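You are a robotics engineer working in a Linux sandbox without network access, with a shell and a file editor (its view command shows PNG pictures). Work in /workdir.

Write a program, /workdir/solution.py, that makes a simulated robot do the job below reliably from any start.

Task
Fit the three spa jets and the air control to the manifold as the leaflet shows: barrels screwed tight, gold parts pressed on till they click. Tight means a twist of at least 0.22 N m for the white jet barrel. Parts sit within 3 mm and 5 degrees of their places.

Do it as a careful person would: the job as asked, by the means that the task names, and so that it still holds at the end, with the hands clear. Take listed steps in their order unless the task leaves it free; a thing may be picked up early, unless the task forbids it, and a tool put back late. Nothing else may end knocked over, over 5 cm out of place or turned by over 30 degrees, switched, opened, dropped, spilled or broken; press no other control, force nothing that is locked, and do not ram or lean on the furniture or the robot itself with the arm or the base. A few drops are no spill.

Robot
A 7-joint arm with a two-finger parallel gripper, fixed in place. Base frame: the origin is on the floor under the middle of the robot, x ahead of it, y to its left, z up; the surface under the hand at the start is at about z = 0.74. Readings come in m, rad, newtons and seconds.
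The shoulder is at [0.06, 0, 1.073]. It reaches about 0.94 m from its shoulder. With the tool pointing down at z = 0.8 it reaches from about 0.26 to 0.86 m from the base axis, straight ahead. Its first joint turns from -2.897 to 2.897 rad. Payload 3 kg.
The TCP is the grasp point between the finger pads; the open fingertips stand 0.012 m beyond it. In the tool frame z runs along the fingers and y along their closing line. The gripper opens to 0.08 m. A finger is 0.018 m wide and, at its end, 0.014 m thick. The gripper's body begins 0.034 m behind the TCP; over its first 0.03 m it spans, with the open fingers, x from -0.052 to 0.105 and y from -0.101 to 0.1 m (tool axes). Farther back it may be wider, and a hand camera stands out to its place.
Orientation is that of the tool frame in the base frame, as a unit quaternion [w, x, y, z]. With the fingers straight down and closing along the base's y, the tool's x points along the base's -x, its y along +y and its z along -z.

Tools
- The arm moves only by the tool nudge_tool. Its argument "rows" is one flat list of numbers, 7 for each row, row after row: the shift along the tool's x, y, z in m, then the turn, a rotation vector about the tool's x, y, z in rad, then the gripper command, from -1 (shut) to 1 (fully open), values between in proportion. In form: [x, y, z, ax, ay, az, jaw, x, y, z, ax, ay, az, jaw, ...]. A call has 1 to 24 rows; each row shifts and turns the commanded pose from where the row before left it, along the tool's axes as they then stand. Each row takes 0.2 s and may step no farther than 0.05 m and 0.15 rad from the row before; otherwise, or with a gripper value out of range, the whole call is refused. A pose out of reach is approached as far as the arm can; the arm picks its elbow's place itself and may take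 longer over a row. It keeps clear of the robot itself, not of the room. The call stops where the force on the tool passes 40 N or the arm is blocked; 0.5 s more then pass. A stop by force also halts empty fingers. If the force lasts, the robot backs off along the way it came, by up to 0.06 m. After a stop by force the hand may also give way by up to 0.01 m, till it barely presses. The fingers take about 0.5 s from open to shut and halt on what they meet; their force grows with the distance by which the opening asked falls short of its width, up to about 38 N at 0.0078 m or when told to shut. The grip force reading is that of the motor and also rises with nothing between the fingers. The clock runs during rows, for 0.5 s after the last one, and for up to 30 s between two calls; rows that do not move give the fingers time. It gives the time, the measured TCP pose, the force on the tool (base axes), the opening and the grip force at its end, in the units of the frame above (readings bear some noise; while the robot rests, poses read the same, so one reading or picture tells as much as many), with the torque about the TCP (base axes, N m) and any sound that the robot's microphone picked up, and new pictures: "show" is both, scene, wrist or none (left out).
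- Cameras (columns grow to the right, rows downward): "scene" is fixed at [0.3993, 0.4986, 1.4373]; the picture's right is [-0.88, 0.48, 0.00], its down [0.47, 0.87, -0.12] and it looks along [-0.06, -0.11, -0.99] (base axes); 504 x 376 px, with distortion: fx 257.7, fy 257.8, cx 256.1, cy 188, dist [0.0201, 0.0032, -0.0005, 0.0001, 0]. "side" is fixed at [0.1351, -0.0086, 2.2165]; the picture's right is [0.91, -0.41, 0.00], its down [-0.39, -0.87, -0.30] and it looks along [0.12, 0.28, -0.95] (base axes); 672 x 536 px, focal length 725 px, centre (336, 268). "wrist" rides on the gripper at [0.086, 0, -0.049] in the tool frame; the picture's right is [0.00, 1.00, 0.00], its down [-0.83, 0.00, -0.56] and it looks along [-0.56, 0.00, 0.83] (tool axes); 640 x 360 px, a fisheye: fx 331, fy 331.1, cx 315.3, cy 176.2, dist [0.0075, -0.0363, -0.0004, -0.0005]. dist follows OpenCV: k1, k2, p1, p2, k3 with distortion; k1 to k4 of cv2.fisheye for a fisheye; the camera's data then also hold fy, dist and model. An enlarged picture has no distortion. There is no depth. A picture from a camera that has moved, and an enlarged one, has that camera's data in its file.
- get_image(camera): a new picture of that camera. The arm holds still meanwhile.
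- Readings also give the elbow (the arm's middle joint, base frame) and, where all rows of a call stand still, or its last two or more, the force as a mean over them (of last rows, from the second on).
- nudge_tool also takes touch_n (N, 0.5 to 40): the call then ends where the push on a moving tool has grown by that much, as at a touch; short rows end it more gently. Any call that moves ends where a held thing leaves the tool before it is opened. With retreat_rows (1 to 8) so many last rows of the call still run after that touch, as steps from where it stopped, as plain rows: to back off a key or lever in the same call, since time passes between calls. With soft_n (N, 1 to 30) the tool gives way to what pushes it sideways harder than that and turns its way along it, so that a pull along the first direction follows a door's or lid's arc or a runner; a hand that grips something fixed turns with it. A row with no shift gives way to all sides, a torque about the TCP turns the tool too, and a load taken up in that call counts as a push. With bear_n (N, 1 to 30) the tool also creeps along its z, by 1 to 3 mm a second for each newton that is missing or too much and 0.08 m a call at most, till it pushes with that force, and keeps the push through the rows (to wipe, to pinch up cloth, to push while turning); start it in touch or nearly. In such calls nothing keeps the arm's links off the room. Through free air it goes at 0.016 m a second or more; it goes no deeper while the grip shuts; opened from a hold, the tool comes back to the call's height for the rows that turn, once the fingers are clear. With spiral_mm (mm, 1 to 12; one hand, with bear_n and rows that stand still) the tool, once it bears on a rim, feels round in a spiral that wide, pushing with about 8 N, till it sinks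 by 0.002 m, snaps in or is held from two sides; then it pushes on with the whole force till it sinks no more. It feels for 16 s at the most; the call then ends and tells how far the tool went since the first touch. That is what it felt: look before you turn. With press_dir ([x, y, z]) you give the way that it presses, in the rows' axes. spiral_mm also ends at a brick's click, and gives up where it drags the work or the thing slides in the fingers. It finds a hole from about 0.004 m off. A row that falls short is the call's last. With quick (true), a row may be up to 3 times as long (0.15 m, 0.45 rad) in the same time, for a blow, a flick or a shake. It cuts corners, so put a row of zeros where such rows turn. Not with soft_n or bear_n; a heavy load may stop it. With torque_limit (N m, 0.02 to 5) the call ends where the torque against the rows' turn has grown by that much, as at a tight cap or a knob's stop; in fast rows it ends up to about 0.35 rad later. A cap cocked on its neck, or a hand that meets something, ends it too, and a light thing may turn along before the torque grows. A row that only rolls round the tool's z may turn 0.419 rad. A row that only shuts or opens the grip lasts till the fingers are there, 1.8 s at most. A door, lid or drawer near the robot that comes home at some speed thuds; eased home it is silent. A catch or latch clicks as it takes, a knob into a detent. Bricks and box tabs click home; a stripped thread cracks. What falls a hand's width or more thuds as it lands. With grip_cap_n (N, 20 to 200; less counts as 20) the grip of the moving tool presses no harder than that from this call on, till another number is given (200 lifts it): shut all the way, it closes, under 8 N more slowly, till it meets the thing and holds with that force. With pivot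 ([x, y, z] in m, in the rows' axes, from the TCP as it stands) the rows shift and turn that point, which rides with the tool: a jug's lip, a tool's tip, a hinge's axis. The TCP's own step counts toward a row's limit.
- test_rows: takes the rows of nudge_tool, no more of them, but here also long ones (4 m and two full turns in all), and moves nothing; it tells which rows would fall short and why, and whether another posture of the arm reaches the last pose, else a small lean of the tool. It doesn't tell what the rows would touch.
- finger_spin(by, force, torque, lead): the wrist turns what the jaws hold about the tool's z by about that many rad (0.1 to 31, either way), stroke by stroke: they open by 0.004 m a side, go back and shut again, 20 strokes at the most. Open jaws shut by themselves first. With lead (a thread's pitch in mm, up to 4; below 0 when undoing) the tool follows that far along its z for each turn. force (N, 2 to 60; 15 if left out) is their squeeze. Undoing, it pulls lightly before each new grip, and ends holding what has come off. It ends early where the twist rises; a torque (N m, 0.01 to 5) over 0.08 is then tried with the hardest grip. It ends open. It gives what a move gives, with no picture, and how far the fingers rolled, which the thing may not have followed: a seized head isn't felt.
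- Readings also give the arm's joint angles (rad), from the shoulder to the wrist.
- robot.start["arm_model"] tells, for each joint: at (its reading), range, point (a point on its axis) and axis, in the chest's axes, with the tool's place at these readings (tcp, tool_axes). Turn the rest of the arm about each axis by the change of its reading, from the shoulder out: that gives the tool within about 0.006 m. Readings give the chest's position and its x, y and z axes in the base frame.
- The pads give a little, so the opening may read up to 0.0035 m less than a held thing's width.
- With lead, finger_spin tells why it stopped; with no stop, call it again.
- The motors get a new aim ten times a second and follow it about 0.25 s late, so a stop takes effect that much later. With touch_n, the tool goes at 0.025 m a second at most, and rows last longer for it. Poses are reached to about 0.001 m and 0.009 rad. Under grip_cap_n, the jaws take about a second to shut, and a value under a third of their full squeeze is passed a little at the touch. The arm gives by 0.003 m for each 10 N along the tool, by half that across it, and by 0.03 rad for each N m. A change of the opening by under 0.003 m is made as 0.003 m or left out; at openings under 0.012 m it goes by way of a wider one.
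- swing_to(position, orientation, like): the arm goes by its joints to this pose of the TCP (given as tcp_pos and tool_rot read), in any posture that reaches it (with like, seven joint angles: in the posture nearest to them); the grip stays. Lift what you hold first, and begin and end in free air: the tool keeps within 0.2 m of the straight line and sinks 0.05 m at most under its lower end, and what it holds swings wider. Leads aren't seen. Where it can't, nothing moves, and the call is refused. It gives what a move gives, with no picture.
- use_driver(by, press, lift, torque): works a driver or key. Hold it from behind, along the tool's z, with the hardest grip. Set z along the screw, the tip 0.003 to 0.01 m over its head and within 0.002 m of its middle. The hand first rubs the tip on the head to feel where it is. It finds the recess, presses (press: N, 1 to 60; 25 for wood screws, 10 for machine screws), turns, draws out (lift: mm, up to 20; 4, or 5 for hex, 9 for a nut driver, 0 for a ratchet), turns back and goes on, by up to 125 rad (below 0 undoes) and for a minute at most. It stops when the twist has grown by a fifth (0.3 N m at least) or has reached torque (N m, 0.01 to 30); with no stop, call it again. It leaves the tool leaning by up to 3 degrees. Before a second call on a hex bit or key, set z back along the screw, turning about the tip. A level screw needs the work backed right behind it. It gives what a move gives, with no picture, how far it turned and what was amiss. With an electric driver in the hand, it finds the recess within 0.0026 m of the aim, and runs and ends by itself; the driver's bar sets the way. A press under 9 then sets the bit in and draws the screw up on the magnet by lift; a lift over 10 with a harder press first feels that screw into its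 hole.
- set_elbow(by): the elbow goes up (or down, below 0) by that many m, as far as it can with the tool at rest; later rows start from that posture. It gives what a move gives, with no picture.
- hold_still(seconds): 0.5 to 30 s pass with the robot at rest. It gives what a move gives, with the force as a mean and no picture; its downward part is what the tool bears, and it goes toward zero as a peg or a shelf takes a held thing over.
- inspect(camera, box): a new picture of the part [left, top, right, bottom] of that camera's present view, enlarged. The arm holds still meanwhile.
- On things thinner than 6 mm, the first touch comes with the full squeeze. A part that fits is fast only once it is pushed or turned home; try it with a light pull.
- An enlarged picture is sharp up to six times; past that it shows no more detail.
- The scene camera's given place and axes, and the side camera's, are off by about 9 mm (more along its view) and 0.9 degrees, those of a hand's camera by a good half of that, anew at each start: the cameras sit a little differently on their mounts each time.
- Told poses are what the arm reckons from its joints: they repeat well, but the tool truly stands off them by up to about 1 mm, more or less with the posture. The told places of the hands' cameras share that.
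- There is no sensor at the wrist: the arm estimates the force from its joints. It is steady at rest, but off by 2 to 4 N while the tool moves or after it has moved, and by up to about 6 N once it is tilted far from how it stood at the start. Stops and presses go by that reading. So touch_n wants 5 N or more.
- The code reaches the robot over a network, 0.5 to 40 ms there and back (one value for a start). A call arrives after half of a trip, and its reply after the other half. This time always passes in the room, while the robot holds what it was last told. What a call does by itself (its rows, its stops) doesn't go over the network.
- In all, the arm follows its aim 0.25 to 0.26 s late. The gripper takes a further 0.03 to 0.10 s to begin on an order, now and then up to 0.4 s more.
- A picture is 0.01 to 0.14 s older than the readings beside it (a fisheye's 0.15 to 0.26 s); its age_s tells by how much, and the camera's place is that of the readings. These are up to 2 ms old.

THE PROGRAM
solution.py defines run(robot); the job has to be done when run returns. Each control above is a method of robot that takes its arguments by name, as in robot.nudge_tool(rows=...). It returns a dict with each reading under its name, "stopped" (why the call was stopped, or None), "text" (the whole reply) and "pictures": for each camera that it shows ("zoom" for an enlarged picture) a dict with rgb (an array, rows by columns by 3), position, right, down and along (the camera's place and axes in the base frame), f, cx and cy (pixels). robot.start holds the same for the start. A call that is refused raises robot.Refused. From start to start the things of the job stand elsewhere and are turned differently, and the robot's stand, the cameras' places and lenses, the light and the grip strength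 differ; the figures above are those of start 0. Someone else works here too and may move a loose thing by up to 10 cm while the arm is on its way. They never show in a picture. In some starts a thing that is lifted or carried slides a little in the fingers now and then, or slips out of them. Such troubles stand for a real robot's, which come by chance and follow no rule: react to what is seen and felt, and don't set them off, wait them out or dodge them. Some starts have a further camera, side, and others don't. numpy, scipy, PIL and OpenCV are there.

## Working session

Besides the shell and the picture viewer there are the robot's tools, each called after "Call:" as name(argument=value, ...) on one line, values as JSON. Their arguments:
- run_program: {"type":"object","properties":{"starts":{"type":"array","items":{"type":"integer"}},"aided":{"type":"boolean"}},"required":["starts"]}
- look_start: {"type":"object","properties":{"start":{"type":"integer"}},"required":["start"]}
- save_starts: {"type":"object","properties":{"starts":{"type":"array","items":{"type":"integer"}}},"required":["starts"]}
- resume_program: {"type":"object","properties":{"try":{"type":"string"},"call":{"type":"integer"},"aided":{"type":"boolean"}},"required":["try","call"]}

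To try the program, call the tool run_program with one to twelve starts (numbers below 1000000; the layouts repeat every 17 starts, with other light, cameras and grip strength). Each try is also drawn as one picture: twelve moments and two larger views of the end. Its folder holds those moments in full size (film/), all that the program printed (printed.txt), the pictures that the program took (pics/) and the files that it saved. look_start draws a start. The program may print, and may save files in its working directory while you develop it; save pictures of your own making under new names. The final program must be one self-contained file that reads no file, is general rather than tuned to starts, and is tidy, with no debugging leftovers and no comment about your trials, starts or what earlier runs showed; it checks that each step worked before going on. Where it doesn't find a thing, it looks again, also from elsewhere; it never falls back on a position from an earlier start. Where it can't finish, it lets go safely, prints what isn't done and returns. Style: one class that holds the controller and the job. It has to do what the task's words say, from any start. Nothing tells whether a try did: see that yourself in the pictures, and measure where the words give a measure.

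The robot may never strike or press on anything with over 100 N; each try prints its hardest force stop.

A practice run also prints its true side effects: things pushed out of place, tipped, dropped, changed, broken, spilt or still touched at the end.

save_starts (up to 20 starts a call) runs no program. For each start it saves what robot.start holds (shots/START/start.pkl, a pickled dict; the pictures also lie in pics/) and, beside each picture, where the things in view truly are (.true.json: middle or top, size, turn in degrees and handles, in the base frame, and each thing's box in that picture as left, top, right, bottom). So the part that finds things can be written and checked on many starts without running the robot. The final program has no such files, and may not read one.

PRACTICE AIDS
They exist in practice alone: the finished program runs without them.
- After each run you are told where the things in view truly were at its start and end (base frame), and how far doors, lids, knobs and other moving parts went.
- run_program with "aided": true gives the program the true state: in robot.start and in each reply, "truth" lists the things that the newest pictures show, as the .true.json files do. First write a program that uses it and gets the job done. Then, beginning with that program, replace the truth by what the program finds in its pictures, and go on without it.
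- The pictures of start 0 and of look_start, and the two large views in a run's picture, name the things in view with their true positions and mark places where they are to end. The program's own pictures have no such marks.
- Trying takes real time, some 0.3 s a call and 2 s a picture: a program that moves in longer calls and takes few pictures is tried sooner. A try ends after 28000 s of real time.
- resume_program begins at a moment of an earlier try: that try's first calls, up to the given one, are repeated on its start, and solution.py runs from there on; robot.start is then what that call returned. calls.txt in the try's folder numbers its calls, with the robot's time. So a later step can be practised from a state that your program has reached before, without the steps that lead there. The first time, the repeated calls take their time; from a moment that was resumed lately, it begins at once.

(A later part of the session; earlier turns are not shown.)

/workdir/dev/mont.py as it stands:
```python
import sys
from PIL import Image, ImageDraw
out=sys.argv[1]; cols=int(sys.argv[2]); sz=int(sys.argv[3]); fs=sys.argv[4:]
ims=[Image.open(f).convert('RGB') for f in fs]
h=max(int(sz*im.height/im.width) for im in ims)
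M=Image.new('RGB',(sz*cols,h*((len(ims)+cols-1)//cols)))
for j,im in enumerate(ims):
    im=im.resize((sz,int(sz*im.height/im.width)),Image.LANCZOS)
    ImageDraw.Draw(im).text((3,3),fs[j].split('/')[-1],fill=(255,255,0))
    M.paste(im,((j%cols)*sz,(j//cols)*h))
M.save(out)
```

```bash
cd /workdir && cat dev/tail.py; cat dev/lg.sh; cat dev/x.py; ls runs | tail -20
```

```text
# ======================================================================== dev only
import pickle, time, traceback
np.set_printoptions(precision=1, suppress=True, linewidth=200)
NAMES = {'gasket': 'gasket', 'nozzle': 'nozzle', 'barrel': 'barrel', 'spout': 'spout', 'ring': 'ring', 'spool': 'spool', 'knob': 'cap'}


class Spy:
    def __init__(self, robot):
        self.r, self.start, self.Refused, self.n, self.t, self.truth = robot, robot.start, robot.Refused, 0, 0, robot.start.get('truth')

    def __getattr__(self, name):
        def call(**k):
            self.n += 1
            r = getattr(self.r, name)(**k)
            self.last = r
            self.t = r.get('time', self.t)
            self.truth = r.get('truth') or self.truth
            extra = [l for l in r['text'].splitlines() if not l.startswith(('time', 'tcp_pos', 'tool_rot', 'force', 'ft_torque', 'grip_width', 'gripper_force', 'joint', 'stops so far', 'elbow', 'chest', 'mean force'))]
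            if extra and name != 'inspect': log(f'   #{self.n} {name}', {a: b for a, b in k.items() if a not in ('rows', 'press_dir')}, [e.replace('the force on the tool changed by as much as was asked', 'TOUCH').split('; the commanded')[0][:110] for e in extra], 'F', r.get('force'), 'z', round(r['tcp_pos'][2] * 1e3, 1))
            return r
        return call


LOG = open('log.txt', 'w', buffering=1)
def log(*a): print(*a, file=LOG)


class Dev(SpaJetFitter):
    def say(self, *a): log(f'#{self.robot.n} t={self.robot.t:.0f}', *a)

    def true(self, kind, point):
        c = [t for t in self.robot.truth or [] if any(a in t['name'] and v == kind for a, v in NAMES.items())]
        if not c: return ''
        t = min(c, key=lambda t: np.linalg.norm(np.array(t['centre']) - point))
        return f"true-off {(np.array(t['centre']) - point) * 1e3} tilt {t.get('tilt')}"

    def draw(self, picture, seen, tag):
        im = picture.rgb.astype('u1')[..., ::-1].copy()
        for u, v in self.edges(picture, seen.shape, seen.foot, seen.axis)[1][::2]: cv2.circle(im, (int(round(u)), int(round(v))), 1, (255, 0, 255), -1)
        cv2.imwrite(f'd{self.robot.n:03d}_{tag}_{seen.shape.kind}.jpg', im)

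    def match(self, pictures, guesses, search, slack, *a, **k):
        seen = super().match(pictures, guesses, search, slack, *a, **k)
        tag = {UPRIGHT: 'up', STANDING: 'up', LOOSE: 'loose', IN_HAND: 'hand', ON_PORT: 'port'}[slack]
        if tag == 'up' and search > 0.01: return seen
        c = self.middle(seen); g = guesses[0]; d = c - (g[1] + g[2] * g[0].height / 2); ax = seen.axis
        if tag == 'hand': d, ax = d @ self.rot, (ax - g[2]) @ self.rot
        self.say(tag, seen.shape.kind, f's={seen.support:.2f}', 'd', d * 1e3, 'ax', np.degrees(ax[:2]) if tag != 'loose' else np.degrees([np.arccos(ax[2]), np.arctan2(ax[1], ax[0])]), self.true(seen.shape.kind, c))
        for n, p in enumerate(pictures): self.draw(p, seen, tag + str(n or ''))
        return seen

    def survey(self):
        super().survey()
        self.say('survey', 'ports', (self.ports[[0, 3]] * 1e3).round(1).tolist(), 'n', len(self.things), [(t.shape.kind, round(float(t.support), 2)) for t in self.things if not t.sure], 'leaflet', self.leaflet is not None)

    def take(self, thing, grasp):
        self.say('take', thing.shape.kind, thing.foot * 1e3, f's={thing.support:.2f} yaw {grasp.pose[3]:.2f} pitch {grasp.pose[4]:.2f} room {1e3 * self.clearance(grasp.pose, grasp.opening, self.obstacles(thing)):.0f}')
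        super().take(thing, grasp)
        self.say('held', self.held.foot * 1e3, f'w={self.width * 1e3:.1f}')

    def insert(self, port, yaw):
        kind = self.held.shape.kind
        try:
            super().insert(port, yaw)
        finally:
            if self.held is not None: self.say('inserted', self.true(kind, self.ports[port] + UP * (self.shapes[kind].seat + self.shapes[kind].height / 2)), (self.pose[:3] + self.rot @ self.held.foot - self.ports[port] - self.shapes[kind].seat * UP) * 1e3, 'F', self.robot.last['force'])

    def press_home(self):
        z = self.pose[2]
        super().press_home()
        self.say(f'pressed {(self.pose[2] - z) * 1e3:.1f}')

    def set_down(self):
        super().set_down()
        t = self.things[-1]
        self.say('set down', self.middle(t) * 1e3, f'tilt {np.degrees(np.arccos(t.axis[2])):.0f} pitch {self.pose[4]:.2f}')

    def note_things(self, picture):
        before = [(t.shape.kind, self.middle(t), t.sure) for t in self.things]
        super().note_things(picture)
        after = [(t.shape.kind, self.middle(t), t.sure) for t in self.things]
        diff = lambda A, B: [(k + '?' * (not s), (p * 1e3).round().astype(int).tolist()) for k, p, s in A if not any(k == l and s == u and np.linalg.norm(p - q) < 0.01 for l, q, u in B)]
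        if before and self.focus is not None and (diff(before, after) or diff(after, before)): self.say('things -', diff(before, after), '+', diff(after, before))

    def overview(self, point, yaw):
        if self.focus is not None: self.say('overview', point * 1e3)
        return super().overview(point, yaw)

    def fit(self, kind, port):
        state = {k: v for k, v in vars(self).items() if k not in ('robot', 'survey')}
        pickle.dump(state, open(f'state{self.robot.n:03d}.pkl', 'wb'))
        self.say('=====', kind, port)
        try:
            super().fit(kind, port)
        except Setback as e:
            self.say('SETBACK', e); raise


def run(robot):
    job = Dev(Spy(robot))
    try:
        job.run()
    except Exception:
        log(traceback.format_exc()); raise
    job.say('END')


def resumed(robot, path):
    job = Dev.__new__(Dev)
    vars(job).update(pickle.load(open('/workdir/runs/' + path, 'rb')))
    job.robot = Spy(robot); job.robot.n = int(path[-7:-4])
    job.shapes = {kind: job.make_shape(kind) for kind in SECTIONS}
    job.finger, job.body = job.box_points(FINGER), job.box_points(BODY)
    for t in job.things: t.shape = job.shapes[t.shape.kind]
    if job.held is not None: job.held.shape = job.shapes[job.held.shape.kind]
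    job.survey = lambda: None
    for k, v in dict(astray=None, focus=job.ports[1], snags=[], upset=set()).items(): vars(job).setdefault(k, v)
    return job
#!/bin/bash
# lg.sh run from to : log lines between call numbers
awk -v a=$2 -v b=$3 '{n=$1; sub("#","",n); if (n+0>=a && n+0<=b) print}' /workdir/runs/$1/log.txt | cut -c1-${4:-230}
def run(robot):
    job = resumed(robot,'025_start4/state086.pkl')
    thing, pic = job.examine(job.candidates('gasket')[0]); job.grasp(thing, pic); job.set_down()
    thing, pic = job.examine(job.things[-1])
    g = job.plan_grasp(thing, job.pose[3]); job.opening = g.opening; job.travel(g.above); job.shoot()
    def c(): return np.array(min((t for t in job.robot.truth if 'gasket' in t['name']), key=lambda t: np.linalg.norm(np.array(t['centre']) - job.pose[:3]))['centre'])
    rng = np.random.default_rng(0)
    for n in range(24):
        out = []
        for w in (0, 0.0065, 0.008):
            thing.foot[:2] = c()[:2]
            pose = job.grasp_pose(thing, 2.36 + 0.033 * n, 0, True)[0]
            job.move(job.raised(pose, 0.006), pose, speed=0.05)
            job.set_opening(w); w1, f1 = job.width, job.robot.last['gripper_force']
            job.move(job.raised(pose, 0.008), speed=0.05); z1 = c()[2]
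            job.set_opening(0.0194); z2 = c()[2]
            out.append(f'{w1*1e3:.1f}/{f1:.0f}N {"" if z1 > 0.747 else "NOLIFT"}{"STUCK" if z2 > 0.744 else ""}')
            if z2 > 0.744:
                for k in range(6):
                    job.robot.hold_still(seconds=3)
                    if c()[2] < 0.744: out.append(f'fell after {3*k+3}s'); break
        job.say(n, out)
018_start0
019_start0
020_start1
020_start2
020_start3
020_start4
021_start0
022_start0
023_start1
023_start2
023_start3
023_start5
024_start0
025_start12
025_start2
025_start3
025_start4
025_start5
025_start6
026_start4
```

```bash
cd /workdir && sed -n 1125,1200p dev/sol.py
```

```text
        across = np.arctan2(thing.axis[1], thing.axis[0]) + np.arange(-2, 3) * np.pi
        return product(round_about if thing.axis[2] < -0.995 else across, np.arange(-0.5, 1.01, 0.1), [False])

    def plan_grasp(self, thing, near):
        """The best clear grasp, with a yaw near the given one if nothing speaks against it."""
        top = thing.foot[2] + self.underside(thing.shape, -thing.axis)
        on_peg, options = self.on_peg(thing), []
        for yaw, pitch, by_wall in self.grasp_ways(thing, near):
            pose, width = self.grasp_pose(thing, yaw, pitch, by_wall)
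            rot = self.orient(yaw, pitch)
            above = pose - np.r_[rot[:, 2] * max(top + 0.03 - pose[2], 0.02) / -rot[2, 2], 0, 0]
            if self.reachable(pose) and self.reachable(above):
                needed = self.upright_pitch(thing.axis @ rot)
                left = abs(needed - np.clip(needed, *SETTING_PITCH))
                cost = 0.15 * abs(yaw - near) + 2 * abs(pitch) + 2.5 * min(abs(needed), 0.6) + 6 * left
                cost += abs(np.cos(yaw - self.strip[1])) if on_peg else -3 * by_wall
                for play in (0.016, 0.008):
                    grasp = Record(pose=pose, above=above, width=width, by_wall=by_wall,
                                   opening=min(width + play, 0.021 if by_wall else 0.08))
                    options.append((cost + 0.3 * (play < 0.01), grasp))
        blocks = self.obstacles(without=thing)
        blocks[self.gaps(thing.foot[None], blocks)[0] <= 0, 6] -= 0.003

        def penalty(grasp):
            room = min(self.clearance(pose, grasp.opening, blocks)
                       for pose in np.linspace(grasp.pose, grasp.above, 3))
            return np.inf if room < 0.0025 else (
                100 * max(0.010 - room, 0) + 20 * self.screening(self.middle(thing), grasp.above, blocks))

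        return self.cheapest(options, penalty)

    def pick(self, kind, port):
        """Takes a part of this kind so that it can be held upright over the port."""
        def reluctance(thing):
            snags = sum(np.linalg.norm(snag - self.middle(thing)) < 0.02 for snag in self.snags)
            return (np.linalg.norm((self.middle(thing) - self.focus)[:2]) + 0.5 * (thing.shape.kind != kind)
                    + 0.3 * max(snags - 1, 0))

        for _ in range(6):
            self.search(kind)
            thing, picture = self.examine(min(self.candidates(kind), key=reluctance))
            if thing.shape.kind == kind:
                self.snags.append(self.middle(thing))
                self.grasp(thing, picture)
                if self.fitting_yaw(port) is not None:
                    return
                self.set_down()
        raise Setback(f"no {kind} could be taken upright")

    def grasp(self, thing, picture):
        """Goes to just above a thing, makes sure of its place and takes it."""
        grasp = self.plan_grasp(thing, self.pose[3])
        if grasp is None:
            raise Setback(f"the fingers have no room round the {thing.shape.kind}")
        self.opening = grasp.opening
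        self.travel(grasp.above)
        close = self.shoot(self.middle(thing), 0.045)
        seen = self.find_again(thing, close)
        if seen.support < 0.35 or np.linalg.norm(seen.foot - thing.foot) > 0.004:
            raise Setback(f"the {thing.shape.kind} is no longer where it was")
        thing.foot = self.refine([close, picture], thing.shape, seen.foot, thing.axis, STANDING, np.eye(3)).foot
        self.take(thing, grasp)

    def take(self, thing, grasp):
        """Goes down on a thing from just above it and shuts the fingers."""
        shape = thing.shape
        pose = self.grasp_pose(thing, *grasp.pose[3:], grasp.by_wall)[0]
        above = grasp.above + pose - grasp.pose
        self.move(above, pose, touch_n=12)
        if np.linalg.norm(self.pose[:3] - pose[:3]) > 0.002 or not self.move(pose, speed=0.02):
            self.move(above, speed=0.05)
            raise Setback(f"the fingers met something on their way to the {shape.kind}")
        self.set_opening(0)
        squashed = shape.kind == "gasket" and not grasp.by_wall
        if not (GASKET_SQUASHED if squashed else grasp.width) - 0.005 < self.width < grasp.width + 0.0015:
            self.set_opening(grasp.opening)
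```

```bash
cd /workdir && grep -n -B4 -A6 "spiral" runs/025*/log.txt | cut -c1-260
```

```text
runs/025_start12/log.txt-158-#329 t=785 held [ 0.4  0.  14.3] w=56.0
runs/025_start12/log.txt-159-#332 t=792 hand ring s=0.90 d [ 0.6 -0.1 -0.7] ax [-13.5   0.2] true-off [-1.2  0.6 -0.9] tilt 0
runs/025_start12/log.txt-160-   #334 nudge_tool {'touch_n': 10} ['stopped in row 13: TOUCH'] F [-0.8, -1.7, 3.4] z 865.4
runs/025_start12/log.txt-161-   #335 nudge_tool {'touch_n': 17} ['stopped in row 4: TOUCH'] F [-2.6, -3.7, 2.3] z 864.2
runs/025_start12/log.txt:162:   #336 nudge_tool {'bear_n': 12, 'spiral_mm': 4} ['the tool went since the first touch: [-0.0003, -0.0011, 0.0005]', 'stopped in row 4: it sank and bears again, or is held from two sides'] F [0.0, -1.0, 0.4] z 858.5
runs/025_start12/log.txt-163-#337 t=806 inserted true-off [-0.3 -0.2  1.2] tilt 0 [ 0.6 -0.1  2. ] F [0.4, -1.1, 7.4]
runs/025_start12/log.txt-164-   #338 nudge_tool {'touch_n': 22} ['heard: snap', 'stopped in row 3: TOUCH'] F [0.0, -1.6, 2.3] z 856.6
runs/025_start12/log.txt-165-#338 t=807 pressed -1.2
runs/025_start12/log.txt-166-#340 t=810 ===== spool 0
runs/025_start12/log.txt-167-#344 t=816 up spool s=0.97 d [ 0.2  0.1 -0. ] ax [ 0. -0.] true-off [-0.8  0.8 -0.1] tilt 0
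runs/025_start12/log.txt-168-#344 t=816 take spool [735.8 227.3 740. ] s=0.73 yaw 2.35 pitch 0.00 room 60
--
runs/025_start5/log.txt-124-#269 t=666 held [-0.4  0.  38.9] w=13.1
runs/025_start5/log.txt-125-#271 t=670 hand spout s=0.86 d [5.5 0.5 0.2] ax [-13.4  -1.2] true-off [-0.2  0.5 -0.1] tilt 1
runs/025_start5/log.txt-126-   #273 nudge_tool {'touch_n': 10} ['stopped in row 6: TOUCH'] F [-2.4, -0.5, 2.8] z 888.9
runs/025_start5/log.txt-127-   #274 nudge_tool {'touch_n': 17} ['stopped in row 3: TOUCH'] F [-0.9, 0.1, 0.6] z 887.6
runs/025_start5/log.txt:128:   #275 nudge_tool {'bear_n': 12, 'spiral_mm': 4} ['the tool went since the first touch: [0.0014, -0.0062, 0.002]'] F [4.8, 7.2, 8.0] z 884.8
runs/025_start5/log.txt-129-#276 t=693 inserted true-off [ 1.3 -2.   1.5] tilt 10 [ 1.4 -5.6  2.1] F [3.5, 7.4, 15.1]
runs/025_start5/log.txt-130-#280 t=698 port spout s=0.97 d [-0.2 -0.3  0.2] ax [ 0.2 -0.2] true-off [ 0.6  0.3 -0.7] tilt 0
runs/025_start5/log.txt-131-#280 t=698 ===== spout 3
runs/025_start5/log.txt-132-#284 t=704 up spout s=0.90 d [-0.6  0.3  0. ] ax [-0.  0.] true-off [ 0.6 -0.2 -0.5] tilt 0
runs/025_start5/log.txt-133-#284 t=704 take spout [637.8 -26.2 740.5] s=0.83 yaw 2.36 pitch 0.00 room 24
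runs/025_start5/log.txt-134-#287 t=708 held [ 0.2  0.  37.8] w=13.3
```

```bash
cd /workdir && tail -26 runs/026_start4/log.txt | cut -c1-120; grep -h "held \[.* 17.8" runs/025*/log.txt | cut -c1-80 | awk '{print $NF}' | sort | uniq -c | tr '\n' ' '; grep -h "stopped\|force" runs/025*/log.txt | grep -v TOUCH | grep -v "torque asked" | cut -c1-220 | head -20
```

```text
#99 t=156 set down [170.4 720.4 746.7] tilt 0 pitch -0.00
#101 t=161 things - [('gasket?', [170, 720, 747])] + [('gasket', [171, 720, 742])]
#115 t=178 0 ['8.0/36N ', '8.8/10N ', '9.1/6N ']
#127 t=190 1 ['8.0/35N ', '8.4/9N ', '8.8/6N ']
#139 t=203 2 ['8.0/35N ', '8.8/9N ', '9.1/5N ']
#151 t=216 3 ['8.0/35N ', '8.8/10N ', '9.1/5N ']
#163 t=229 4 ['7.7/35N ', '8.8/11N ', '9.1/6N ']
#175 t=242 5 ['7.7/35N ', '8.8/10N ', '9.1/6N ']
#187 t=255 6 ['8.0/35N ', '8.8/10N ', '8.8/5N ']
#199 t=267 7 ['8.0/35N ', '8.8/10N ', '9.1/5N ']
#211 t=280 8 ['8.0/35N ', '8.8/8N ', '8.8/6N ']
#223 t=293 9 ['8.0/35N ', '8.8/9N ', '9.1/5N ']
#235 t=306 10 ['8.0/36N ', '8.8/10N ', '9.1/6N ']
#247 t=320 11 ['8.0/35N ', '8.8/10N ', '8.8/6N ']
#259 t=333 12 ['8.0/35N ', '8.8/10N ', '8.8/6N ']
#271 t=346 13 ['8.0/35N ', '8.8/9N ', '8.8/6N ']
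#283 t=359 14 ['8.0/34N ', '8.8/10N ', '9.1/6N ']
#295 t=372 15 ['8.0/35N ', '8.8/10N ', '9.1/5N ']
#307 t=385 16 ['8.0/34N ', '8.4/23N ', '8.4/21N ']
#319 t=398 17 ['8.0/35N ', '8.8/10N ', '9.1/5N ']
#331 t=411 18 ['8.0/35N ', '8.8/10N ', '9.1/6N ']
#343 t=424 19 ['8.0/35N ', '8.8/10N ', '9.1/6N ']
#355 t=437 20 ['8.0/35N ', '8.8/9N ', '8.8/5N ']
#367 t=451 21 ['8.0/35N ', '8.8/9N ', '9.1/6N ']
#379 t=464 22 ['8.0/35N ', '8.8/10N ', '9.1/5N ']
#391 t=476 23 ['8.0/35N ', '8.8/10N ', '9.1/5N ']
      1 w=7.3       1 w=7.7       1 w=7.8       1 w=7.9       3 w=8.0       9 w=8.1       2 w=8.3    #74 nudge_tool {'touch_n': 6} ['stopped in row 3: the force on the tool passed its limit at 40 N (the readings are from after the stop)'] F [0.3, -1.6, 2.1] z 834.3
   #88 nudge_tool {} ['stopped in row 4: the held thing left the tool'] F [1.6, -1.2, 1.2] z 758.0
   #190 nudge_tool {} ['stopped in row 1: the force on the tool passed its limit at 40 N (the readings are from after the stop)'] F [1.2, -1.1, 1.8] z 840.7
   #196 finger_spin {'by': 12, 'force': 15, 'torque': 0.32, 'lead': 2.0} ['fingers rolled: 12.008', 'strokes: 5'] F [0.1, -0.4, 1.9] z 836.6
   #218 finger_spin {'by': 12, 'force': 15, 'torque': 0.32, 'lead': 2.0} ['fingers rolled: 12.008', 'strokes: 5'] F [-0.4, -0.8, 0.8] z 836.8
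   #235 nudge_tool {} ['stopped in row 1: the force on the tool passed its limit at 40 N (the readings are from after the stop)'] F [-0.3, -1.1, 1.4] z 840.7
   #245 finger_spin {'by': 12, 'force': 15, 'torque': 0.32, 'lead': 2.0} ['fingers rolled: 12.008', 'strokes: 5'] F [-0.4, -2.5, 1.3] z 836.8
   #336 nudge_tool {'bear_n': 12, 'spiral_mm': 4} ['the tool went since the first touch: [-0.0003, -0.0011, 0.0005]', 'stopped in row 4: it sank and bears again, or is held from two sides'] F [0.0, -1.0, 0.4] z 858.5
   #185 finger_spin {'by': 12, 'force': 15, 'torque': 0.32, 'lead': 2.0} ['fingers rolled: 12.008', 'strokes: 5'] F [0.6, 0.1, 0.2] z 836.8
   #207 finger_spin {'by': 12, 'force': 15, 'torque': 0.32, 'lead': 2.0} ['fingers rolled: 12.008', 'strokes: 5'] F [-0.1, 0.9, 0.0] z 835.9
   #229 finger_spin {'by': 12, 'force': 15, 'torque': 0.32, 'lead': 2.0} ['fingers rolled: 12.008', 'strokes: 5'] F [1.3, 0.0, -0.5] z 836.6
   #288 nudge_tool {} ['stopped in row 4: the force on the tool passed its limit at 40 N (the readings are from after the stop)'] F [-1.0, -1.2, -1.3] z 805.2
   #177 finger_spin {'by': 12, 'force': 15, 'torque': 0.32, 'lead': 2.0} ['fingers rolled: 12.008', 'strokes: 5'] F [-0.2, -1.1, -1.3] z 836.9
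   #199 finger_spin {'by': 12, 'force': 15, 'torque': 0.32, 'lead': 2.0} ['fingers rolled: 12.008', 'strokes: 5'] F [-0.3, -0.8, -1.0] z 836.1
   #233 finger_spin {'by': 12, 'force': 15, 'torque': 0.32, 'lead': 2.0} ['fingers rolled: 12.008', 'strokes: 5'] F [-0.1, 0.4, -2.4] z 837.1
   #296 nudge_tool {'touch_n': 30} ['heard: snap', 'stopped in row 5: the force on the tool passed its limit at 45 N (the readings are from after the stop)'] F [-3.8, -4.4, 4.5] z 857.3
   #327 nudge_tool {'touch_n': 30} ['heard: snap', 'stopped in row 5: the force on the tool passed its limit at 45 N (the readings are from after the stop)'] F [-3.0, -8.1, 3.5] z 857.1
   #171 finger_spin {'by': 12, 'force': 15, 'torque': 0.32, 'lead': 2.0} ['fingers rolled: 12.008', 'strokes: 5'] F [0.3, 0.4, -1.2] z 835.6
   #193 finger_spin {'by': 12, 'force': 15, 'torque': 0.32, 'lead': 2.0} ['fingers rolled: 12.008', 'strokes: 5'] F [0.5, 0.8, -1.1] z 836.1
   #243 finger_spin {'by': 12, 'force': 15, 'torque': 0.32, 'lead': 2.0} ['fingers rolled: 12.008', 'strokes: 5'] F [-0.6, 0.3, -0.5] z 837.0
```

```bash
cd /workdir && grep -h "port barrel" runs/025*/log.txt | cut -c1-130; grep -n "SETBACK" runs/025*/log.txt | cut -c1-140
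```

```text
#193 t=304 port barrel s=0.92 d [0.1 0.3 6.7] ax [ 0.3 -0.3] true-off [-1.   0.5 -0.7] tilt 0
#200 t=397 port barrel s=0.93 d [-0.   0.2  0.6] ax [ 0.2 -0.2] true-off [-0.9  0.7 -0.5] tilt 0
#215 t=422 port barrel s=0.92 d [-0.2  0.1  6.6] ax [ 0.2 -0.3] true-off [-0.9  0.8 -0.6] tilt 0
#223 t=519 port barrel s=0.92 d [-0.1  0.3  0.6] ax [ 0.2 -0.2] true-off [-1.1  0.6 -0.6] tilt 0
#238 t=544 port barrel s=0.45 d [0.1 0.2 8.8] ax [1.5 0.1] true-off [-1.4  0.7 -2.7] tilt 0
#240 t=548 port barrel s=0.93 d [0.1 0.2 6.7] ax [-0.2 -0.3] true-off [-1.3  0.6 -0.6] tilt 0
#242 t=552 port barrel s=0.91 d [-0.   0.4  6.7] ax [ 0.3 -0.3] true-off [-1.3  0.4 -0.6] tilt 0
#249 t=646 port barrel s=0.92 d [-0.1  0.2  0.6] ax [ 0.4 -0.1] true-off [-1.1  0.7 -0.5] tilt 0
#182 t=289 port barrel s=0.92 d [0.2 0.4 7. ] ax [ 0.2 -0.2] true-off [ 0.1 -0.1 -1. ] tilt 0
#189 t=381 port barrel s=0.93 d [-0.   0.8  1. ] ax [ 0.2 -0.2] true-off [ 0.3 -0.5 -1. ] tilt 0
#204 t=406 port barrel s=0.80 d [-0.5  0.2  7. ] ax [ 0.7 -0.2] true-off [ 0.5 -0.3 -0.9] tilt 0
#211 t=498 port barrel s=0.92 d [-0.2 -0.1  1. ] ax [ 0.2 -0.1] true-off [ 0.3 -0.  -1. ] tilt 0
#226 t=523 port barrel s=0.93 d [-0.2  0.   7.1] ax [ 0.3 -0.2] true-off [ 0.3 -0.2 -1. ] tilt 0
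#234 t=617 port barrel s=0.91 d [-0.1  0.   1. ] ax [ 0.2 -0.2] true-off [ 0.2 -0.1 -0.9] tilt 0
#174 t=272 port barrel s=0.85 d [-0.1  0.2  7. ] ax [ 0.4 -0.4] true-off [ 0.4 -0.7 -0.8] tilt 0
#181 t=363 port barrel s=0.90 d [-0.3  0.3  1. ] ax [ 0.2 -0.3] true-off [ 0.6 -0.9 -0.8] tilt 0
#196 t=387 port barrel s=0.90 d [-0.3  0.   7. ] ax [ 0.3 -0.3] true-off [ 0.5 -0.9 -0.8] tilt 0
#203 t=478 port barrel s=0.89 d [-0.1 -0.   0.8] ax [ 0.2 -0.3] true-off [ 0.3 -0.8 -0.6] tilt 0
#218 t=503 port barrel s=0.55 d [-0.1 -0.5  9.3] ax [ 1.5 -1.8] true-off [ 0.1 -0.1 -3.1] tilt 0
#220 t=507 port barrel s=0.92 d [-0.4  0.2  6.8] ax [-0.1 -0.2] true-off [ 0.4 -0.8 -0.6] tilt 0
#222 t=511 port barrel s=0.55 d [ 0.  -0.4  9.3] ax [ 1.3 -1.7] true-off [-0.  -0.2 -3.1] tilt 0
#224 t=516 port barrel s=0.93 d [-0.3  0.   6.7] ax [-0.2 -0.2] true-off [ 0.3 -0.6 -0.5] tilt 0
#226 t=520 port barrel s=0.62 d [-0.3 -0.2  8.7] ax [ 1.3 -1.5] true-off [ 0.3 -0.4 -2.5] tilt 0
#228 t=524 port barrel s=0.93 d [-0.3  0.3  6.8] ax [-0.1 -0.2] true-off [ 0.3 -0.8 -0.6] tilt 0
#230 t=528 port barrel s=0.91 d [-0.5  0.4  7. ] ax [ 0.2 -0.3] true-off [ 0.5 -1.  -0.8] tilt 0
#237 t=618 port barrel s=0.91 d [-0.4  0.2  1.1] ax [ 0.2 -0.3] true-off [ 0.4 -0.8 -0.9] tilt 0
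#168 t=267 port barrel s=0.87 d [-0.5  0.4  6.6] ax [ 0.4 -0.4] true-off [ 0.7 -0.5 -0.4] tilt 0
#175 t=357 port barrel s=0.89 d [-0.5  0.4  0.8] ax [ 0.3 -0.3] true-off [ 0.7 -0.5 -0.6] tilt 0
#190 t=382 port barrel s=0.91 d [-0.3  0.2  6.7] ax [ 0.4 -0.2] true-off [ 0.6 -0.2 -0.5] tilt 0
#197 t=475 port barrel s=0.88 d [-0.3  0.3  0.6] ax [ 0.3 -0.3] true-off [ 0.6 -0.3 -0.4] tilt 0
#240 t=544 port barrel s=0.64 d [-0.3 -0.   7.4] ax [ 0.7 -0.8] true-off [ 0.6  0.  -1.2] tilt 0
#247 t=635 port barrel s=0.90 d [-0.2  0.3  0.8] ax [ 0.3 -0.3] true-off [ 0.6 -0.2 -0.6] tilt 0
#180 t=290 port barrel s=0.47 d [-0.2 -0.4  9.1] ax [-1.3 -1.5] true-off [ 0.1  0.7 -3.7] tilt 0
#182 t=294 port barrel s=0.93 d [0.3 0.4 6.9] ax [-0.2 -0. ] true-off [-0.5 -0.2 -1.6] tilt 0
#184 t=298 port barrel s=0.76 d [-0.2  0.3  7.2] ax [ 0.1 -0.7] true-off [ 0.1 -0.1 -1.8] tilt 0
#192 t=394 port barrel s=0.93 d [0.  0.4 0.7] ax [ 0.1 -0.3] true-off [-0.2 -0.2 -1.4] tilt 0
#210 t=425 port barrel s=0.86 d [0.  0.3 7. ] ax [-0.  -0.6] true-off [-0.3 -0.3 -1.6] tilt 0
#217 t=516 port barrel s=0.93 d [-0.  -0.   0.9] ax [-0.1 -0.3] true-off [-0.2  0.  -1.5] tilt 0
#235 t=549 port barrel s=0.87 d [-0.2  0.2  6.9] ax [ 0.  -0.6] true-off [-0.2 -0.3 -1.5] tilt 0
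#242 t=640 port barrel s=0.94 d [0.2 0.2 0.5] ax [-0.1 -0.3] true-off [-0.5 -0.3 -1.1] tilt 0
runs/025_start12/log.txt:32:#89 t=145 SETBACK the gasket slipped out of the fingers
runs/025_start12/log.txt:37:#98 t=158 SETBACK the gasket is no longer where it was
runs/025_start12/log.txt:42:#102 t=164 SETBACK the gasket is no longer where it was
runs/025_start12/log.txt:111:#238 t=544 SETBACK the barrel doesn't sit right
runs/025_start2/log.txt:17:#62 t=108 SETBACK the gasket clung to its peg
runs/025_start2/log.txt:21:#66 t=114 SETBACK the gasket is no longer where it was
runs/025_start2/log.txt:134:#296 t=720 SETBACK the ring had shifted in the fingers
runs/025_start3/log.txt:42:#109 t=167 SETBACK the nozzle is no longer where it was
runs/025_start3/log.txt:45:#113 t=174 SETBACK the nozzle is no longer where it was
runs/025_start3/log.txt:95:#218 t=503 SETBACK the barrel doesn't sit right
runs/025_start3/log.txt:99:#222 t=511 SETBACK the barrel doesn't sit right
runs/025_start3/log.txt:103:#226 t=520 SETBACK the barrel doesn't sit right
runs/025_start4/log.txt:9:#39 t=70 SETBACK the gasket is no longer where it was
runs/025_start4/log.txt:16:#43 t=76 SETBACK the gasket is no longer where it was
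runs/025_start4/log.txt:51:#114 t=176 SETBACK the gasket doesn't sit right
runs/025_start4/log.txt:96:#185 t=326 SETBACK what looked like a loose gasket isn't one
runs/025_start4/log.txt:133:#248 t=449 SETBACK what looked like a loose gasket isn't one
runs/025_start4/log.txt:173:#311 t=578 SETBACK what looked like a loose gasket isn't one
runs/025_start4/log.txt:210:#374 t=705 SETBACK what looked like a loose gasket isn't one
runs/025_start4/log.txt:252:#437 t=831 SETBACK what looked like a loose gasket isn't one
runs/025_start4/log.txt:291:#500 t=967 SETBACK what looked like a loose gasket isn't one
runs/025_start4/log.txt:330:#563 t=1098 SETBACK what looked like a loose gasket isn't one
runs/025_start4/log.txt:368:#626 t=1226 SETBACK what looked like a loose gasket isn't one
runs/025_start4/log.txt:410:#689 t=1364 SETBACK what looked like a loose gasket isn't one
runs/025_start5/log.txt:85:#201 t=481 SETBACK the barrel is no longer where it was
runs/025_start5/log.txt:96:#221 t=514 SETBACK the barrel is no longer where it was
runs/025_start5/log.txt:101:#225 t=520 SETBACK the barrel is no longer where it was
runs/025_start6/log.txt:73:#180 t=290 SETBACK the barrel doesn't sit right
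```

```bash
cd /workdir && dev/lg.sh 025_start4 20 50 200; echo; dev/lg.sh 025_start5 197 232 200; echo; dev/lg.sh 025_start3 104 118 200
```

```text
#21 t=35 survey ports [[437.1, 333.0, 802.2], [263.4, 507.0, 802.2]] n 17 [('spout', 0.53), ('spout', 0.46), ('spout', 0.45)] leaflet True
#21 t=35 ===== gasket 1
#26 t=52 up gasket s=0.58 d [-0.6  0.6  0. ] ax [ 0. -0.] true-off [-0.6  0.9 -0.2] tilt 0
#26 t=52 take gasket [204.2 596.6 759.2] s=0.75 yaw 2.53 pitch 0.00 room 3
#30 t=58 held [-0.2  0.   7.9] w=20.6
#35 t=65 set down [170.7 720.8 747.7] tilt 0 pitch -0.00
#37 t=68 things - [('gasket?', [171, 721, 748])] + [('gasket', [171, 720, 742])]
#39 t=70 up gasket s=0.04 d [-4.1  6.6 -0. ] ax [ 0. -0.] true-off [27.2 40.4 -0.2] tilt 0
#39 t=70 SETBACK the gasket is no longer where it was
#39 t=70 ===== gasket 1
#41 t=73 up gasket s=0.06 d [ 1.2  8.7 -0. ] ax [ 0. -0.] true-off [22.  38.3 -0.2] tilt 0
#41 t=73 things - [('gasket', [171, 720, 742])] + [('gasket', [195, 766, 742])]
#41 t=73 overview [170.8 720.  742.2]
#43 t=76 up nozzle s=0.39 d [ 3.3  0.2 -0. ] ax [0. 0.] true-off [-9.6 -0.  -0.6] tilt 0
#43 t=76 things - [('nozzle', [-103, 615, 755])] + [('nozzle?', [-109, 615, 755])]
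#43 t=76 SETBACK the gasket is no longer where it was
#43 t=76 ===== gasket 1
#47 t=82 up gasket s=0.61 d [-0.7  0.9  0. ] ax [ 0. -0.] true-off [-0.5  0.  -0.2] tilt 0
#47 t=82 take gasket [195.  766.2 741.3] s=0.69 yaw 2.01 pitch 0.00 room 12
#50 t=86 held [-0.1 17.8 11.8] w=8.0

#197 t=475 port barrel s=0.88 d [-0.3  0.3  0.6] ax [ 0.3 -0.3] true-off [ 0.6 -0.3 -0.4] tilt 0
#197 t=475 ===== barrel 3
#201 t=481 up barrel s=0.45 d [-1.5  5.   0. ] ax [ 0. -0.] true-off [ 1.3 -4.3  0.2] tilt 0
#201 t=481 SETBACK the barrel is no longer where it was
#201 t=481 ===== barrel 3
#203 t=484 up barrel s=0.84 d [-0.   0.1  0. ] ax [ 0. -0.] true-off [-0.1  0.6  0.2] tilt 0
#206 t=487 loose barrel s=0.92 d [-0.3  0.5 -0.1] ax [   0.3 -103.8] true-off [0.2 0.1 0.3] tilt 0
#208 t=495 up barrel s=0.73 d [1.4 1.8 0. ] ax [ 0. -0.] true-off [-1.3 -1.7  0.2] tilt 0
#208 t=495 take barrel [238.2 844.  740.5] s=0.92 yaw 0.95 pitch -0.50 room 60
#211 t=500 held [10.   0.  29.6] w=43.2
#213 t=503 hand barrel s=0.82 d [1.9 0.  0.7] ax [-13.3  -0.1] true-off [ 0.5  0.4 -0.2] tilt 0
#217 t=508 set down [246.2 715.4 763.5] tilt 1 pitch -0.50
#219 t=512 things - [('barrel?', [246, 715, 764])] + [('barrel', [246, 716, 763])]
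#221 t=514 up barrel s=0.23 d [-9.5  1.   0. ] ax [-0. -0.] true-off [-66.5  58.4   0.2] tilt 0
#221 t=514 SETBACK the barrel is no longer where it was
#221 t=514 ===== barrel 3
#223 t=517 up barrel s=0.07 d [-8.7  0.6  0. ] ax [ 0. -0.] true-off [-67.3  58.8   0.2] tilt 0
#223 t=517 things - [('barrel', [246, 716, 763])] + [('barrel', [169, 775, 763])]
#223 t=517 overview [246.  715.7 762.8]
#225 t=520 SETBACK the barrel is no longer where it was
#225 t=520 ===== barrel 3
#229 t=526 up barrel s=0.86 d [-0.2  0.3  0. ] ax [ 0. -0.] true-off [ 1.1 -0.4  0.2] tilt 0
#229 t=526 take barrel [169.3 774.8 740.6] s=0.81 yaw 2.36 pitch 0.00 room 60
#232 t=532 held [ 0.3  0.  27.6] w=43.9

#105 t=158 port gasket s=0.74 d [-0.  -0.2  0.8] ax [-0.3 -0.2] true-off [ 0.  -0.3 -0.7] tilt 0
#105 t=158 ===== nozzle 1
#109 t=167 up nozzle s=0.05 d [ 8.5  2.7 -0. ] ax [ 0. -0.] true-off [-8.7 -3.2 -0.4] tilt 0
#109 t=167 SETBACK the nozzle is no longer where it was
#109 t=167 ===== nozzle 1
#113 t=174 up nozzle s=0.05 d [ 9.5  1.4 -0. ] ax [ 0. -0.] true-off [-9.5 -1.7 -0.4] tilt 0
#113 t=174 SETBACK the nozzle is no longer where it was
#113 t=174 ===== nozzle 1
#118 t=185 up nozzle s=0.99 d [0.8 1.1 0. ] ax [0. 0.] true-off [-0.3 -1.2 -0.4] tilt 0
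#118 t=185 take nozzle [297.4 520.2 741. ] s=0.97 yaw 0.79 pitch -0.12 room 7
```

```bash
cd /workdir && ls runs/025_start3/d1[01]* && python3 dev/mont.py /tmp/m.png 3 400 runs/025_start3/d109_up_nozzle.jpg runs/025_start3/d113_up_nozzle.jpg runs/025_start3/d118_up_nozzle.jpg runs/025_start5/d201_up_barrel.jpg runs/025_start5/d208_up_barrel.jpg runs/025_start4/d026_up_gasket.jpg; grep -n "take nozzle" runs/025_start3/log.txt
```

```text
runs/025_start3/d105_port_gasket.jpg
runs/025_start3/d109_up_nozzle.jpg
runs/025_start3/d113_up_nozzle.jpg
runs/025_start3/d118_up_nozzle.jpg
48:#118 t=185 take nozzle [297.4 520.2 741. ] s=0.97 yaw 0.79 pitch -0.12 room 7
56:#133 t=210 take nozzle [387.9 433.6 741. ] s=0.96 yaw 0.78 pitch -0.12 room 4
63:#148 t=232 take nozzle [137.1 802.6 740.6] s=0.91 yaw 2.36 pitch -0.12 room 48
```

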